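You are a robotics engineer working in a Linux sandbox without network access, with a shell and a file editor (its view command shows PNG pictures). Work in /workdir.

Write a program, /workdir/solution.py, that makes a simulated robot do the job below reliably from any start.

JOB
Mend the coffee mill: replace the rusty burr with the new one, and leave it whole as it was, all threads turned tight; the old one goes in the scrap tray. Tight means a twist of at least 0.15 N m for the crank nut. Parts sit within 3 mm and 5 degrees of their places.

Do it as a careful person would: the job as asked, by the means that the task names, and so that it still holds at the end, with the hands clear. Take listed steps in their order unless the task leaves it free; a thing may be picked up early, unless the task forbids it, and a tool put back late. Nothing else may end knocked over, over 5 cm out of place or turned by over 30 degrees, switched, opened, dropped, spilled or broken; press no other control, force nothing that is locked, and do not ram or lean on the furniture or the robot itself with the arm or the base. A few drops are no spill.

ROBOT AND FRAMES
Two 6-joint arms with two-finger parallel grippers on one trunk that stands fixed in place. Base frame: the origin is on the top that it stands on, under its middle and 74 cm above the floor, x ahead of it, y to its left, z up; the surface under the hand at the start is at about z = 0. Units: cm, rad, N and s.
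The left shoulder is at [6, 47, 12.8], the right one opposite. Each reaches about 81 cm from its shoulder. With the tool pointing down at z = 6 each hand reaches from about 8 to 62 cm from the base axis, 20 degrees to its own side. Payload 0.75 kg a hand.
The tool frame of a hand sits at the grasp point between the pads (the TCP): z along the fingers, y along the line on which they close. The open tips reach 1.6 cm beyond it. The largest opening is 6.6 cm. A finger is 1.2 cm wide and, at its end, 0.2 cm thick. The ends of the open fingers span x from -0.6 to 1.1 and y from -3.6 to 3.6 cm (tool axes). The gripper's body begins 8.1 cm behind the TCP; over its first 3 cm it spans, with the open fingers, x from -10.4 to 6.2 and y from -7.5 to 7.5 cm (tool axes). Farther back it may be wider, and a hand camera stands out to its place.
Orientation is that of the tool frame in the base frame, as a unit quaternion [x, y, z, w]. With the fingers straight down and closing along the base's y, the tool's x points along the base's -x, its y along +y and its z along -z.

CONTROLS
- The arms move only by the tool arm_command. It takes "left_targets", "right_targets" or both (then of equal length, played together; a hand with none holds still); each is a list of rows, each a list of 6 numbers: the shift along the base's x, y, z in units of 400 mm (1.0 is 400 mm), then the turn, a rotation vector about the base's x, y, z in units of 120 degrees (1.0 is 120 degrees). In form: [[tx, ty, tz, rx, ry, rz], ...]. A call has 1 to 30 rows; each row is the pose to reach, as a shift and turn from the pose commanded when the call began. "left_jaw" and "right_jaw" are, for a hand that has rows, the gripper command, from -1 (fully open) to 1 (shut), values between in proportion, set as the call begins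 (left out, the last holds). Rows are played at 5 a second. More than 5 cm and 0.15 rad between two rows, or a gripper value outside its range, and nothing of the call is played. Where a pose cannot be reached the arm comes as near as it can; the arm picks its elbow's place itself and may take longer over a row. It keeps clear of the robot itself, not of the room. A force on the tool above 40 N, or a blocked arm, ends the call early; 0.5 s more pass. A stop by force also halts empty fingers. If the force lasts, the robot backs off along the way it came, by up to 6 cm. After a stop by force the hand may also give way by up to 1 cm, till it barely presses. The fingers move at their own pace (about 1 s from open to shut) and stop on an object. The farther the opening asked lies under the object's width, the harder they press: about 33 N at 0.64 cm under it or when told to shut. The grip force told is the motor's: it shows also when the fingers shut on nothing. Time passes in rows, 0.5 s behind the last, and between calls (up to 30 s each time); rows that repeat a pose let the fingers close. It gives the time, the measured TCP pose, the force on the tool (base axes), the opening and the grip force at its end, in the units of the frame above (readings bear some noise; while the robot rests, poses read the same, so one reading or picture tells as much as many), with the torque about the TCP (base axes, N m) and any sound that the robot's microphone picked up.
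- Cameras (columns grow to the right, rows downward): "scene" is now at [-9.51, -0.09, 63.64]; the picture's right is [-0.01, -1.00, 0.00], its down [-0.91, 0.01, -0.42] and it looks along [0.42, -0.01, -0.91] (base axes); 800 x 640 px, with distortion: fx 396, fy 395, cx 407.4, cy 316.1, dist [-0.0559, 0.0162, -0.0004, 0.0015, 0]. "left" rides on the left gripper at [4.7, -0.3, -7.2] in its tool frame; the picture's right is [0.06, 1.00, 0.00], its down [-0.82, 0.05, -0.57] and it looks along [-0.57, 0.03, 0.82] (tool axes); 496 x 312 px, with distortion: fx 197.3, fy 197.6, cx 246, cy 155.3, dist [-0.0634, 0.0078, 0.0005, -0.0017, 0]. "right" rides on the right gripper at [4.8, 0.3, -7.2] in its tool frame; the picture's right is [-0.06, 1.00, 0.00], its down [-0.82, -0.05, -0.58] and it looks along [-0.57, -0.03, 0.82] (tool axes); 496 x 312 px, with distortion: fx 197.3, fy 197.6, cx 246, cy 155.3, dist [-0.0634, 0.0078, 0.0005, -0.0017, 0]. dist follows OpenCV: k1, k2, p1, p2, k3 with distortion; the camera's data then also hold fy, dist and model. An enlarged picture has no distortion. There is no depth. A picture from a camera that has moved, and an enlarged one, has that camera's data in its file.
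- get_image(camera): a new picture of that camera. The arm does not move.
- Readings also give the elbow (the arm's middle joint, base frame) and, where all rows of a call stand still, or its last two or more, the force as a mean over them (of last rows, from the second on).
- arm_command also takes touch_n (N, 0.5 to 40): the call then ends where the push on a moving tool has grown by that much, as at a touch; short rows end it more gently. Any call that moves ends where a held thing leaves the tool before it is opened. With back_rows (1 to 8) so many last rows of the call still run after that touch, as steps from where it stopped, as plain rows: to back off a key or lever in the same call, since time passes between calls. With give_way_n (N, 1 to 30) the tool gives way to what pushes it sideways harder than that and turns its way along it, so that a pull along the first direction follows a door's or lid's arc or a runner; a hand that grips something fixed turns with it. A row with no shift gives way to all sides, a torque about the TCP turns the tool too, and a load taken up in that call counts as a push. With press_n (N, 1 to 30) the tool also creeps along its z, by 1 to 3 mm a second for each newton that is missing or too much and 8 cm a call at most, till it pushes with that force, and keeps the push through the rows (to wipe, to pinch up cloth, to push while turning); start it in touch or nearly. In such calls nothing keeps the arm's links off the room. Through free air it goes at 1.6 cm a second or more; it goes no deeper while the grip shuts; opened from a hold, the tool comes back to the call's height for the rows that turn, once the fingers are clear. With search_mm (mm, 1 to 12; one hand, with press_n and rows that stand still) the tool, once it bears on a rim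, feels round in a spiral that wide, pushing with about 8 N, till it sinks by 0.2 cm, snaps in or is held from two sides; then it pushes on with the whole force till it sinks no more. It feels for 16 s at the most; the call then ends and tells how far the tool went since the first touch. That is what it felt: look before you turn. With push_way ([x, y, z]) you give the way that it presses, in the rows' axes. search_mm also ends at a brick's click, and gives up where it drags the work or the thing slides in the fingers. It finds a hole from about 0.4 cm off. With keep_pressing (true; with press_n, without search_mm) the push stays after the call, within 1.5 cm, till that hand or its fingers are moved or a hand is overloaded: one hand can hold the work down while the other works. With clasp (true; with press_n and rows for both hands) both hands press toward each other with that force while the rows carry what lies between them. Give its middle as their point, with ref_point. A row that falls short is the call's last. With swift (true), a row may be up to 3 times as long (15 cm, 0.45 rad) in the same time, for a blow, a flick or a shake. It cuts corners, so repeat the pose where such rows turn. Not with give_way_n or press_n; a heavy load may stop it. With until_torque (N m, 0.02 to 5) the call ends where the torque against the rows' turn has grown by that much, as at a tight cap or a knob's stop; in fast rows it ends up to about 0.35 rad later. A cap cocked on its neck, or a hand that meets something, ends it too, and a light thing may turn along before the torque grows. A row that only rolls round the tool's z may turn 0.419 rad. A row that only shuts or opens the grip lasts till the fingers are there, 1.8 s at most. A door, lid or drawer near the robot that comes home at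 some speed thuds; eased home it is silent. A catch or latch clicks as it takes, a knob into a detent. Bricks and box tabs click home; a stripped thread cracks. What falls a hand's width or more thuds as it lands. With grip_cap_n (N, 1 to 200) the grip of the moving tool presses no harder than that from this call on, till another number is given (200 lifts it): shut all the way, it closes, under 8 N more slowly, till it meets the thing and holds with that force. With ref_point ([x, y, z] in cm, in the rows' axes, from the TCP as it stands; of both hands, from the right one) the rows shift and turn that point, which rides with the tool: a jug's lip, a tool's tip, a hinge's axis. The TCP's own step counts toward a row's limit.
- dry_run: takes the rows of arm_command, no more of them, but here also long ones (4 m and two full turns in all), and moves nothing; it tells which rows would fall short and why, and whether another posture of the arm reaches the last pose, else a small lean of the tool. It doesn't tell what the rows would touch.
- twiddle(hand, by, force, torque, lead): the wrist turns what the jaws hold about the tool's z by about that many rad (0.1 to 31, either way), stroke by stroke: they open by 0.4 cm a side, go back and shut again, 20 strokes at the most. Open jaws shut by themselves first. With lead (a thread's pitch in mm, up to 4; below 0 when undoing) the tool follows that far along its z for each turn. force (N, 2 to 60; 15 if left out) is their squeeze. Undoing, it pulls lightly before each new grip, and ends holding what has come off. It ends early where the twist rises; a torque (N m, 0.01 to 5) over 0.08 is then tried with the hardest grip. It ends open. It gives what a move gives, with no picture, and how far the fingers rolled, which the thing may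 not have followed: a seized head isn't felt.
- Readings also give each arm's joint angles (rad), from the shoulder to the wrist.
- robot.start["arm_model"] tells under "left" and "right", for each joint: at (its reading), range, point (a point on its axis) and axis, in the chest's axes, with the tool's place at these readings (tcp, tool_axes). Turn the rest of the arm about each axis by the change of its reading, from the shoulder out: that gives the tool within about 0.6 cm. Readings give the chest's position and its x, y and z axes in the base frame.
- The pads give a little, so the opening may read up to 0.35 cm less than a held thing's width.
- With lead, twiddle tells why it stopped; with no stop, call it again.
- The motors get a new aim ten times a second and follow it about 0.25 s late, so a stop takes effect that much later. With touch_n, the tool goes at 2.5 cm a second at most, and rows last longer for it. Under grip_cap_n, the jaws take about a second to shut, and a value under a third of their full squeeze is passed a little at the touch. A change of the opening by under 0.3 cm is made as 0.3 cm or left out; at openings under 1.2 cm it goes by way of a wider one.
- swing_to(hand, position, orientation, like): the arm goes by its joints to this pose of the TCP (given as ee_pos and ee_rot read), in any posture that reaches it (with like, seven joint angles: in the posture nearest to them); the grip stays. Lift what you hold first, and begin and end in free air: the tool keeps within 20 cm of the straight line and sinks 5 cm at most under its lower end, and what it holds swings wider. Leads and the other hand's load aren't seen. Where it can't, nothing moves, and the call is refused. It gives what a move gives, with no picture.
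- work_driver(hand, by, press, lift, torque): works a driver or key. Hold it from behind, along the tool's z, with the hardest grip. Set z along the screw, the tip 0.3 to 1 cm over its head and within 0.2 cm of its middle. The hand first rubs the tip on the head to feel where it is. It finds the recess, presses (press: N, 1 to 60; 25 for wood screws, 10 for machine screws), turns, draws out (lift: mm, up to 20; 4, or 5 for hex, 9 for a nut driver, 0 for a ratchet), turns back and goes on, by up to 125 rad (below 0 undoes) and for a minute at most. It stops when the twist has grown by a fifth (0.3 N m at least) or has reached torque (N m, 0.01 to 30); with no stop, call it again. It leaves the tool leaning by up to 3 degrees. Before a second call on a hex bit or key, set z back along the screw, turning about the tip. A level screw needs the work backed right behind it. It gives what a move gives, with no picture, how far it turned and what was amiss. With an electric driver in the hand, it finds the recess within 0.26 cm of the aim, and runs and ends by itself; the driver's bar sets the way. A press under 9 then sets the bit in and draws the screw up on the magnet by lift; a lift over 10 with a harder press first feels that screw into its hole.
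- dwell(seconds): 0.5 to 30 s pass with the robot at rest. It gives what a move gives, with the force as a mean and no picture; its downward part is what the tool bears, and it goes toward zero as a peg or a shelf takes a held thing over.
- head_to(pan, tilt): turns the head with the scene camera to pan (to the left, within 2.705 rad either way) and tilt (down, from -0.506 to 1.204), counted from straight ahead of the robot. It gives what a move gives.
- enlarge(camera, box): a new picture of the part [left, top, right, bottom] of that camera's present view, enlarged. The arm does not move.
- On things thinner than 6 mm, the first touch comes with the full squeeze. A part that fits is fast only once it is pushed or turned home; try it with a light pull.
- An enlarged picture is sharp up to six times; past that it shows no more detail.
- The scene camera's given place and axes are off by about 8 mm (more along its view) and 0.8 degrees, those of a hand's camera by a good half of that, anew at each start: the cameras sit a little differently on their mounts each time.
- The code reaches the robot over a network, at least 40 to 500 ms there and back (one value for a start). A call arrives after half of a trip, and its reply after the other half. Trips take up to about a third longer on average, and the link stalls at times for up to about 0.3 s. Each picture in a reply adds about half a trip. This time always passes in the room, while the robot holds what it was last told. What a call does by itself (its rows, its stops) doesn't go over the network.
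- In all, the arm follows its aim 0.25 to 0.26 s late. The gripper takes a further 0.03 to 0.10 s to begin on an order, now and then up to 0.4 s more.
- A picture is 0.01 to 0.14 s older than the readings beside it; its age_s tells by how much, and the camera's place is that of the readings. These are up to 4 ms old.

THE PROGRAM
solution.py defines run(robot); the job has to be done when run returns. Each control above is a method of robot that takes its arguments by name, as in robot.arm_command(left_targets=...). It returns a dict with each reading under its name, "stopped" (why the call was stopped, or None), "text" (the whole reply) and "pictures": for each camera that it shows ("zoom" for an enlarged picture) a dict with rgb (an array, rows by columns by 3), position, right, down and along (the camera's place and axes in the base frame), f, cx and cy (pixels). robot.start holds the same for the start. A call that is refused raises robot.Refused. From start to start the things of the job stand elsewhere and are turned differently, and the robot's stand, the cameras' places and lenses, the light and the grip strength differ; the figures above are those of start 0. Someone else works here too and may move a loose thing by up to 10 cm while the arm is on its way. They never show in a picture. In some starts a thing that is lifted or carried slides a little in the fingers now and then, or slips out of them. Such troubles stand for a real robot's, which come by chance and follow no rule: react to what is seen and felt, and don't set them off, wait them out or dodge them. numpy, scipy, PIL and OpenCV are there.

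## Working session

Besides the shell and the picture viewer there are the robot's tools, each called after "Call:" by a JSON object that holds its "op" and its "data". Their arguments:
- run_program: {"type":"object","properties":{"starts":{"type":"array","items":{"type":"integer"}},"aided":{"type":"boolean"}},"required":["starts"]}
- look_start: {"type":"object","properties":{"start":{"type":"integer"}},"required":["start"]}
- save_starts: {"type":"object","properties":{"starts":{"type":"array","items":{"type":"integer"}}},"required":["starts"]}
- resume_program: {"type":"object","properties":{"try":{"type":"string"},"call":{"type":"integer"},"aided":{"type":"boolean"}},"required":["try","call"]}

Start 0 reads:
time_s: 0.0
left_ee_pos: [26.06, 12.8, 30.53]
left_ee_rot: [0.0, 1.0, 0.004, -0.003]
left_wrist_force: [-0.3, -1.3, 0.2]
left_torque: [0.05, 0.02, 0.0]
left_opening: 6.6
left_gripper_force: 0.0
left_joint angles: [1.04, 0.183, 0.0, 1.073, 0.002, 1.895, 1.038]
left_elbow: [11.71, 37.2, 41.2]
right_ee_pos: [26.7, -11.4, 30.48]
right_ee_rot: [0.0, 1.0, -0.004, -0.003]
right_wrist_force: [0.0, -0.2, 0.2]
right_torque: [-0.04, 0.04, 0.01]
right_opening: 6.6
right_gripper_force: 0.1
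right_joint angles: [1.044, 0.248, 0.0, 0.981, 0.002, 1.923, 1.042]
right_elbow: [12.6, -35.6, 40.4]
chest position: [-0.0, 0.0, 12.79]
chest axes: [[1.0, -0.0004, 0.0], [0.0004, 1.0, 0.0], [0.0, 0.0, 1.0]]
head pan, tilt: [-0.014, 1.138]
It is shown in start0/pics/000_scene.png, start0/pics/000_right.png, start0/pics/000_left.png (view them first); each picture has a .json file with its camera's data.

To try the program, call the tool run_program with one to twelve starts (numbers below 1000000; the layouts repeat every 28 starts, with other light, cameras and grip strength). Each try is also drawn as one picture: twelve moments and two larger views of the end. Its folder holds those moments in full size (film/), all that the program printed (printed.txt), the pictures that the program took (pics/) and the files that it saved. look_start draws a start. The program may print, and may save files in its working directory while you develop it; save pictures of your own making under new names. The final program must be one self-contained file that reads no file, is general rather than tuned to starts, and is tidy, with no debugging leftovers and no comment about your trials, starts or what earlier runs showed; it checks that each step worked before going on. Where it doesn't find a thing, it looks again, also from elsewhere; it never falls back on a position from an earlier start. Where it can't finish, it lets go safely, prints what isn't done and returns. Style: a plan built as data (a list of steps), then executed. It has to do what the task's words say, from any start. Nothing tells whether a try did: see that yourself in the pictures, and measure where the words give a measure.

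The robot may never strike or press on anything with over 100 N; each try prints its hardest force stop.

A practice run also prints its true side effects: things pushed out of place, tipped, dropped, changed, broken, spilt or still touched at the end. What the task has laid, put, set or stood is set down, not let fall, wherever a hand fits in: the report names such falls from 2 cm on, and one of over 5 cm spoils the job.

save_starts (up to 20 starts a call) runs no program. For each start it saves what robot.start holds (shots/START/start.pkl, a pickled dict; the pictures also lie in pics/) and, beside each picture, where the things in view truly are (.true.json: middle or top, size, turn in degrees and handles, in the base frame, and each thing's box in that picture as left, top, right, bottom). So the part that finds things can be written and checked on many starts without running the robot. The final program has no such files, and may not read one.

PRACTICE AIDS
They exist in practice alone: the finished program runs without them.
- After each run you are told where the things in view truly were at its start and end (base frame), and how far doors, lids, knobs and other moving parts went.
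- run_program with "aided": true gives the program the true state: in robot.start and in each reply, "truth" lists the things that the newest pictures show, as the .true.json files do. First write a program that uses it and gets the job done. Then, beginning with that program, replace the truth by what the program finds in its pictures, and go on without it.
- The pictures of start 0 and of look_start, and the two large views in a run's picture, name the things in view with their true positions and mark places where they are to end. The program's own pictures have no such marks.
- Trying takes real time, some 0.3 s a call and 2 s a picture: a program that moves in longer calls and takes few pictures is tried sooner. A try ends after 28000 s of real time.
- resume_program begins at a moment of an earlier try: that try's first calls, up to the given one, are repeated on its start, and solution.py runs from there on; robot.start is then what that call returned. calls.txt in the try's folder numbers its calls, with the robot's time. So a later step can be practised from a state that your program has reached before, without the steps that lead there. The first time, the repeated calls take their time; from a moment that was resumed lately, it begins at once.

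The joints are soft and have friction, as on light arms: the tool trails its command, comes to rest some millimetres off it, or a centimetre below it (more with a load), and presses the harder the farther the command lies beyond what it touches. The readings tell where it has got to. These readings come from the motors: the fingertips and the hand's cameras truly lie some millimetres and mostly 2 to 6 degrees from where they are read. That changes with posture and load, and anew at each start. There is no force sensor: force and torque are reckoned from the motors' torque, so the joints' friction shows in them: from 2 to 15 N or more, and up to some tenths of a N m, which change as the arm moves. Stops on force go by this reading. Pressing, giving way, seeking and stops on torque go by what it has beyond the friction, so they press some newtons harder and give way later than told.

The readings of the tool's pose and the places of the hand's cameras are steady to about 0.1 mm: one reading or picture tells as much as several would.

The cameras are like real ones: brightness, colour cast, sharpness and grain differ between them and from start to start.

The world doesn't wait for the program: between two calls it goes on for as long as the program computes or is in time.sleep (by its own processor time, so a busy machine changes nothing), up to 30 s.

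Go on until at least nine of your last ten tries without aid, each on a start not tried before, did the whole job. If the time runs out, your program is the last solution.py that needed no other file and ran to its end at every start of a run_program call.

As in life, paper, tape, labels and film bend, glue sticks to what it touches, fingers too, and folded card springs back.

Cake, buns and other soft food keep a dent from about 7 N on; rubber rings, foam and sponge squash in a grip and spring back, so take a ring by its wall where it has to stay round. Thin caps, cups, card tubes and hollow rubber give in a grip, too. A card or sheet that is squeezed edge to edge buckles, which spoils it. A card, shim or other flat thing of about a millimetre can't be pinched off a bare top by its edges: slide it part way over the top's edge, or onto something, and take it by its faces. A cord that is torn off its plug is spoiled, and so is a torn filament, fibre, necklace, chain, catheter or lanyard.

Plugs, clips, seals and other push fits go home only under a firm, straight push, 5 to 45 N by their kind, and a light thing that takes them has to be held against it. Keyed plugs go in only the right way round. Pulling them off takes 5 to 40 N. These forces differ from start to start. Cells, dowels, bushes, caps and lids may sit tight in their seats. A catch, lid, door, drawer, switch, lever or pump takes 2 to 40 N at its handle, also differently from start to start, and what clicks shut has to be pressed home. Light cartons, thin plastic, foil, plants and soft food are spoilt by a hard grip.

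```bash
cd /workdir; ls -laR . | head -50; cat start0/pics/*.json; nproc; free -g; python3 -V
```

```text
.:
total 16
drwxr-xr-x  4 agent agent 4096 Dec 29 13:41 .
drwxr-xr-x 22 root  root  4096 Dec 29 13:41 ..
drwxr-xr-x  2 agent agent 4096 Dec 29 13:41 pics
drwxr-xr-x  3 agent agent 4096 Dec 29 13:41 start0

./pics:
total 8
drwxr-xr-x 2 agent agent 4096 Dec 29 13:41 .
drwxr-xr-x 4 agent agent 4096 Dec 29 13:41 ..

./start0:
total 12
drwxr-xr-x 3 agent agent 4096 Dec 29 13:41 .
drwxr-xr-x 4 agent agent 4096 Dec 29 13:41 ..
drwxr-xr-x 2 agent agent 4096 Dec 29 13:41 pics

./start0/pics:
total 928
drwxr-xr-x 2 agent agent   4096 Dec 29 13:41 .
drwxr-xr-x 3 agent agent   4096 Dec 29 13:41 ..
-rw-r--r-- 1 agent agent    272 Jan  1  1970 000_left.json
-rw-r--r-- 1 agent agent 220450 Jan  1  1970 000_left.png
-rw-r--r-- 1 agent agent    276 Jan  1  1970 000_right.json
-rw-r--r-- 1 agent agent 179326 Jan  1  1970 000_right.png
-rw-r--r-- 1 agent agent    273 Jan  1  1970 000_scene.json
-rw-r--r-- 1 agent agent 527192 Jan  1  1970 000_scene.png
{"position": [21.25, 12.48, 37.7], "right": [-0.0594, 0.9982, 0.0095], "down": [0.819, 0.0433, 0.5722], "along": [0.5707, 0.0418, -0.8201], "f": 197.3, "cx": 246.0, "cy": 155.3, "fy": 197.6, "dist": [-0.0634, 0.0078, 0.0005, -0.0017, 0], "model": "radial", "age_s": 0.016}{"position": [21.86, -11.03, 37.61], "right": [0.0591, 0.9982, -0.009], "down": [0.8199, -0.0433, 0.5709], "along": [0.5695, -0.0411, -0.8209], "f": 197.3, "cx": 246.0, "cy": 155.3, "fy": 197.6, "dist": [-0.0634, 0.0078, 0.0005, -0.0017, 0], "model": "radial", "age_s": 0.027}{"position": [-9.51, -0.09, 63.64], "right": [-0.0146, -0.9999, 0.0], "down": [-0.9074, 0.0133, -0.4201], "along": [0.42, -0.0061, -0.9075], "f": 396.0, "cx": 407.4, "cy": 316.1, "fy": 395.0, "dist":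 [-0.0559, 0.0162, -0.0004, 0.0015, 0], "model": "radial", "age_s": 0.046}2
               total        used        free      shared  buff/cache   available
Mem:               3           0           3           0           0           3
Swap:              0           0           0
Python 3.13.15
```

View /workdir/start0/pics/000_scene.png

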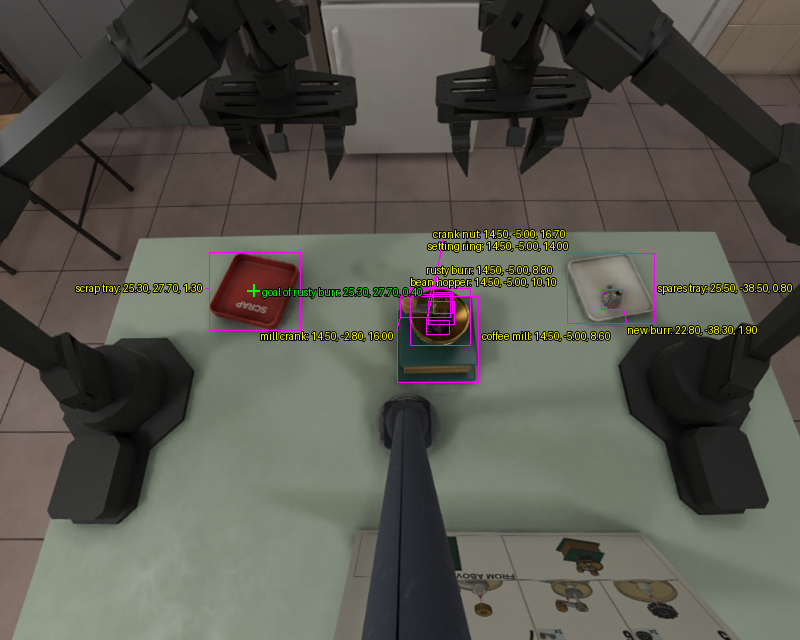

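View /workdir/start0/pics/000_right.png

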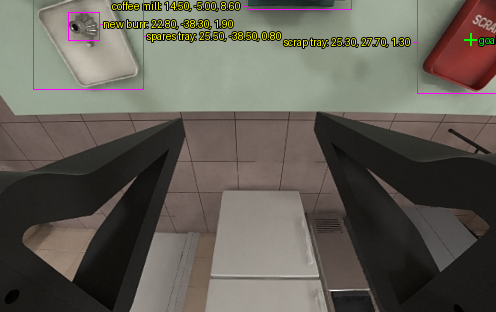

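View /workdir/start0/pics/000_left.png

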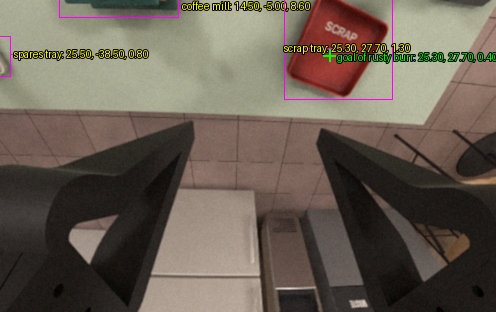

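Call:
{"op": "save_starts", "data": {"starts": [0,1,2,3,4,5,6,7,8,9,10,11,12,13]}}

```text
shots/0: start.pkl, pics/000_scene.true.json, pics/000_right.true.json, pics/000_left.true.json
shots/1: start.pkl, pics/000_scene.true.json, pics/000_right.true.json, pics/000_left.true.json
shots/2: start.pkl, pics/000_scene.true.json, pics/000_right.true.json, pics/000_left.true.json
shots/3: start.pkl, pics/000_scene.true.json, pics/000_right.true.json, pics/000_left.true.json
shots/4: start.pkl, pics/000_scene.true.json, pics/000_right.true.json, pics/000_left.true.json
shots/5: start.pkl, pics/000_scene.true.json, pics/000_right.true.json, pics/000_left.true.json
shots/6: start.pkl, pics/000_scene.true.json, pics/000_right.true.json, pics/000_left.true.json
shots/7: start.pkl, pics/000_scene.true.json, pics/000_right.true.json, pics/000_left.true.json
shots/8: start.pkl, pics/000_scene.true.json, pics/000_right.true.json, pics/000_left.true.json
shots/9: start.pkl, pics/000_scene.true.json, pics/000_right.true.json, pics/000_left.true.json
shots/10: start.pkl, pics/000_scene.true.json, pics/000_right.true.json, pics/000_left.true.json
shots/11: start.pkl, pics/000_scene.true.json, pics/000_right.true.json, pics/000_left.true.json
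shots/12: start.pkl, pics/000_scene.true.json, pics/000_right.true.json, pics/000_left.true.json
shots/13: start.pkl, pics/000_scene.true.json, pics/000_right.true.json, pics/000_left.true.json
```

Call:
{"op": "look_start", "data": {"start": 1}}

```text
time_s: 0.0
left_ee_pos: [26.91, 10.86, 30.47]
left_ee_rot: [0.001, 1.0, 0.006, -0.003]
left_wrist_force: [0.0, 0.6, -0.2]
left_torque: [0.01, -0.01, 0.04]
left_opening: 6.61
left_gripper_force: 0.1
left_joint angles: [1.045, 0.276, 0.0, 0.942, 0.0, 1.937, 1.044]
left_elbow: [13.01, 34.99, 40.11]
right_ee_pos: [26.32, -12.28, 30.51]
right_ee_rot: [0.0, 1.0, -0.005, -0.003]
right_wrist_force: [-0.6, 0.4, 0.2]
right_torque: [0.05, 0.01, -0.02]
right_opening: 6.61
right_gripper_force: 0.0
right_joint angles: [1.04, 0.209, 0.0, 1.037, 0.002, 1.908, 1.038]
right_elbow: [12.1, -36.61, 40.9]
chest position: [0.01, 0.0, 12.8]
chest axes: [[1.0, -0.0004, 0.0], [0.0004, 1.0, 0.0], [0.0, 0.0, 1.0]]
head pan, tilt: [-0.209, 0.995]
pictures: runs/002_start1/pics/000_scene.png, runs/002_start1/pics/000_right.png, runs/002_start1/pics/000_left.png
```

View /workdir/runs/002_start1/pics/000_scene.png

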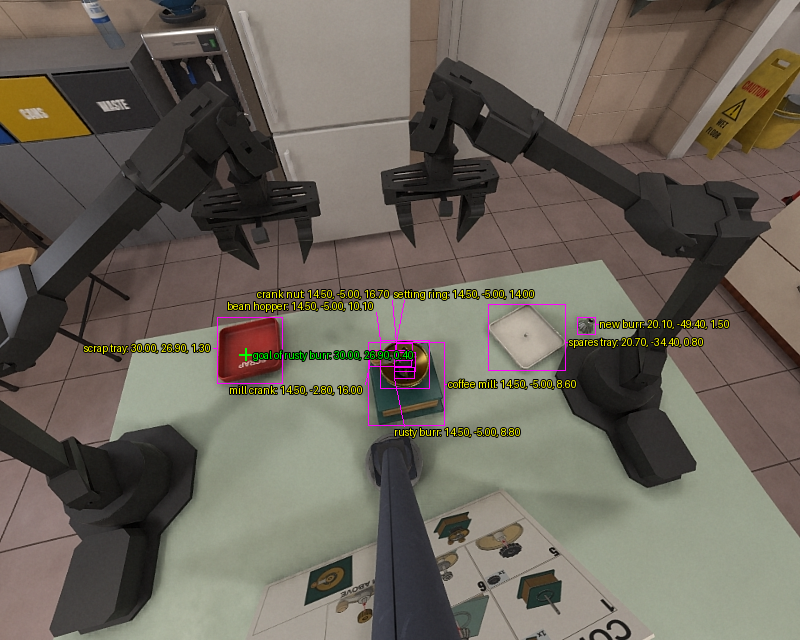

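Call:
{"op": "save_starts", "data": {"starts": [14,15,16,17,18,19,20,21,22,23,24,25,26,27]}}

```text
shots/14: start.pkl, pics/000_scene.true.json, pics/000_right.true.json, pics/000_left.true.json
shots/15: start.pkl, pics/000_scene.true.json, pics/000_right.true.json, pics/000_left.true.json
shots/16: start.pkl, pics/000_scene.true.json, pics/000_right.true.json, pics/000_left.true.json
shots/17: start.pkl, pics/000_scene.true.json, pics/000_right.true.json, pics/000_left.true.json
shots/18: start.pkl, pics/000_scene.true.json, pics/000_right.true.json, pics/000_left.true.json
shots/19: start.pkl, pics/000_scene.true.json, pics/000_right.true.json, pics/000_left.true.json
shots/20: start.pkl, pics/000_scene.true.json, pics/000_right.true.json, pics/000_left.true.json
shots/21: start.pkl, pics/000_scene.true.json, pics/000_right.true.json, pics/000_left.true.json
shots/22: start.pkl, pics/000_scene.true.json, pics/000_right.true.json, pics/000_left.true.json
shots/23: start.pkl, pics/000_scene.true.json, pics/000_right.true.json, pics/000_left.true.json
shots/24: start.pkl, pics/000_scene.true.json, pics/000_right.true.json, pics/000_left.true.json
shots/25: start.pkl, pics/000_scene.true.json, pics/000_right.true.json, pics/000_left.true.json
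shots/26: start.pkl, pics/000_scene.true.json, pics/000_right.true.json, pics/000_left.true.json
shots/27: start.pkl, pics/000_scene.true.json, pics/000_right.true.json, pics/000_left.true.json
```

```bash
cd /workdir; cat shots/0/pics/000_scene.true.json; echo; python3 -c "
import pickle
d=pickle.load(open('shots/0/start.pkl','rb'))
for k,v in d.items():
    if k=='pictures':
        for c,p in v.items(): print(c,{a:(b if a!='rgb' else b.shape) for a,b in p.items()})
    else: print(k,':',v)
"; pip list 2>/dev/null
```

```text
{"time_s": 0.0, "things": [{"name": "coffee mill", "centre": [14.5, -5.0, 8.6], "size": [13.2, 13.2, 17.1], "yaw": 90.0, "tilt": 0, "foot_top_z": [0.0, 17.1], "box": [397, 296, 478, 382]}, {"name": "new burr", "centre": [22.8, -38.3, 1.9], "size": [3.8, 3.8, 3.0], "yaw": 80.0, "tilt": 0, "foot_top_z": [0.4, 3.4], "box": [601, 289, 623, 309]}, {"name": "bean hopper", "centre": [14.5, -5.0, 10.1], "size": [8.8, 8.8, 5.6], "yaw": 90.0, "tilt": 0, "foot_top_z": [7.3, 12.9], "box": [410, 288, 470, 345]}, {"name": "setting ring", "centre": [14.5, -5.0, 14.0], "size": [3.8, 3.8, 1.0], "yaw": 90.0, "tilt": 0, "foot_top_z": [13.5, 14.5], "box": [428, 301, 454, 324]}, {"name": "mill crank", "centre": [14.5, -2.8, 16.0], "size": [6.9, 2.4, 3.1], "yaw": 90.0, "tilt": 0, "foot_top_z": [14.5, 17.6], "box": [400, 294, 450, 317]}, {"name": "crank nut", "centre": [14.5, -5.0, 16.7], "size": [2.6, 2.6, 1.7], "yaw": 90.0, "tilt": 0, "foot_top_z": [15.9, 17.6], "box": [433, 292, 452, 313]}, {"name": "rusty burr", "centre": [14.5, -5.0, 8.8], "size": [3.8, 3.8, 3.0], "yaw": 90.0, "tilt": 0, "foot_top_z": [7.3, 10.3], "box": [426, 320, 449, 334]}, {"name": "scrap tray", "top": [25.3, 27.7, 0.4], "size": [12.0, 12.0], "yaw": 75.0}, {"name": "scrap tray", "centre": [25.3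, 27.7, 1.3], "size": [13.0, 13.0, 2.6], "yaw": 75.0, "tilt": 0, "foot_top_z": [0.0, 2.6], "box": [209, 252, 300, 330]}, {"name": "spares tray", "centre": [25.5, -38.5, 0.8], "size": [13.0, 13.0, 1.6], "yaw": 99.0, "tilt": 0, "foot_top_z": [0.0, 1.6], "box": [567, 253, 654, 323]}]}
stopped : None
text : time_s: 0.0
left_ee_pos: [26.06, 12.8, 30.53]
left_ee_rot: [0.0, 1.0, 0.004, -0.003]
left_wrist_force: [-0.3, -1.3, 0.2]
left_torque: [0.05, 0.02, 0.0]
left_opening: 6.6
left_gripper_force: 0.0
left_joint angles: [1.04, 0.183, 0.0, 1.073, 0.002, 1.895, 1.038]
left_elbow: [11.71, 37.2, 41.2]
right_ee_pos: [26.7, -11.4, 30.48]
right_ee_rot: [0.0, 1.0, -0.004, -0.003]
right_wrist_force: [0.0, -0.2, 0.2]
right_torque: [-0.04, 0.04, 0.01]
right_opening: 6.6
right_gripper_force: 0.1
right_joint angles: [1.044, 0.248, 0.0, 0.981, 0.002, 1.923, 1.042]
right_elbow: [12.6, -35.6, 40.4]
chest position: [-0.0, 0.0, 12.79]
chest axes: [[1.0, -0.0004, 0.0], [0.0004, 1.0, 0.0], [0.0, 0.0, 1.0]]
head pan, tilt: [-0.014, 1.138]
time_s : 0.0
left_ee_pos : [26.06, 12.8, 30.53]
left_ee_rot : [0.0, 1.0, 0.004, -0.003]
left_wrist_force : [-0.3, -1.3, 0.2]
left_torque : [0.05, 0.02, 0.0]
left_opening : 6.6
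left_gripper_force : 0.0
left_joint angles : [1.04, 0.183, 0.0, 1.073, 0.002, 1.895, 1.038]
left_elbow : [11.71, 37.2, 41.2]
right_ee_pos : [26.7, -11.4, 30.48]
right_ee_rot : [0.0, 1.0, -0.004, -0.003]
right_wrist_force : [0.0, -0.2, 0.2]
right_torque : [-0.04, 0.04, 0.01]
right_opening : 6.6
right_gripper_force : 0.1
right_joint angles : [1.044, 0.248, 0.0, 0.981, 0.002, 1.923, 1.042]
right_elbow : [12.6, -35.6, 40.4]
chest position : [-0.0, 0.0, 12.79]
chest axes : [[1.0, -0.0004, 0.0], [0.0004, 1.0, 0.0], [0.0, 0.0, 1.0]]
head pan, tilt : [-0.014, 1.138]
scene {'position': array([-9.51, -0.09, 63.64]), 'right': array([-0.0146, -0.9999,  0.    ]), 'down': array([-0.9074,  0.0133, -0.4201]), 'along': array([ 0.42  , -0.0061, -0.9075]), 'f': 396.0, 'cx': 407.4, 'cy': 316.1, 'fy': 395.0, 'dist': array([-0.0559,  0.0162, -0.0004,  0.0015,  0.    ]), 'model': 'radial', 'age_s': 0.046, 'rgb': (640, 800, 3)}
right {'position': array([ 21.86, -11.03,  37.61]), 'right': array([ 0.0591,  0.9982, -0.009 ]), 'down': array([ 0.8199, -0.0433,  0.5709]), 'along': array([ 0.5695, -0.0411, -0.8209]), 'f': 197.3, 'cx': 246.0, 'cy': 155.3, 'fy': 197.6, 'dist': array([-0.0634,  0.0078,  0.0005, -0.0017,  0.    ]), 'model': 'radial', 'age_s': 0.027, 'rgb': (312, 496, 3)}
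left {'position': array([21.25, 12.48, 37.7 ]), 'right': array([-0.0594,  0.9982,  0.0095]), 'down': array([0.819 , 0.0433, 0.5722]), 'along': array([ 0.5707,  0.0418, -0.8201]), 'f': 197.3, 'cx': 246.0, 'cy': 155.3, 'fy': 197.6, 'dist': array([-0.0634,  0.0078,  0.0005, -0.0017,  0.    ]), 'model': 'radial', 'age_s': 0.016, 'rgb': (312, 496, 3)}
arm_model : {'left': {'at': [1.03969, 0.18291, 0.00017, 1.0732, 0.00105, 1.8963, 1.03917], 'range': [[-3.05433, 3.05433], [-1.81514, 1.22173], [0.0, 0.0], [0.03491, 3.10669], [-3.05433, 3.05433], [-1.8326, 2.19911], [-3.05433, 3.05433]], 'point': [[6.0, 47.0, -4.8], [6.0, 47.0, 0.0], [6.0, 47.0, 0.0], [11.73, 37.25, 28.42], [21.36, 20.85, 34.61], [26.18, 12.65, 37.71], [26.11, 12.74, 27.23]], 'axis': [[0.0, 0.0, -1.0], [0.8622, 0.5065, 0.0], [0.0, 0.0, 0.0], [0.8622, 0.5065, 0.0], [-0.4817, 0.8199, -0.3095], [0.8624, 0.5063, -0.0009], [0.0062, -0.0088, 0.9999]], 'slides': [False, False, False, False, False, False, False], 'tcp': [26.06, 12.83, 17.73], 'tool_axes': [[-1.0, -0.0001, 0.0054], [0.0, 1.0, 0.0088], [-0.0054, 0.0088, -0.9999]]}, 'right': {'at': [1.04318, 0.24819, 0.0, 0.98175, 0.00175, 1.92335, 1.04214], 'range': [[-3.05433, 3.05433], [-1.81514, 1.22173], [0.0, 0.0], [0.03491, 3.10669], [-3.05433, 3.05433], [-1.8326, 2.19911], [-3.05433, 3.05433]], 'point': [[6.0, -47.0, -4.8], [6.0, -47.0, 0.0], [6.0, -47.0, 0.0], [12.62, -35.64, 27.62], [22.11, -19.36, 34.31], [26.85, -11.21, 37.65], [26.77, -11.31, 27.18]], 'axis': [[0.0, 0.0, 1.0], [-0.864, 0.5034, 0.0], [0.0, 0.0, 0.0], [-0.864, 0.5034, 0.0], [0.4744, 0.8143, 0.3343], [-0.8643, 0.5029, 0.0017], [-0.0073, -0.0093, -0.9999]], 'slides': [False, False, False, False, False, False, False], 'tcp': [26.71, -11.4, 17.68], 'tool_axes': [[-1.0, -0.0009, 0.0065], [-0.0009, 1.0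, -0.0093], [-0.0065, -0.0093, -0.9999]]}}
```

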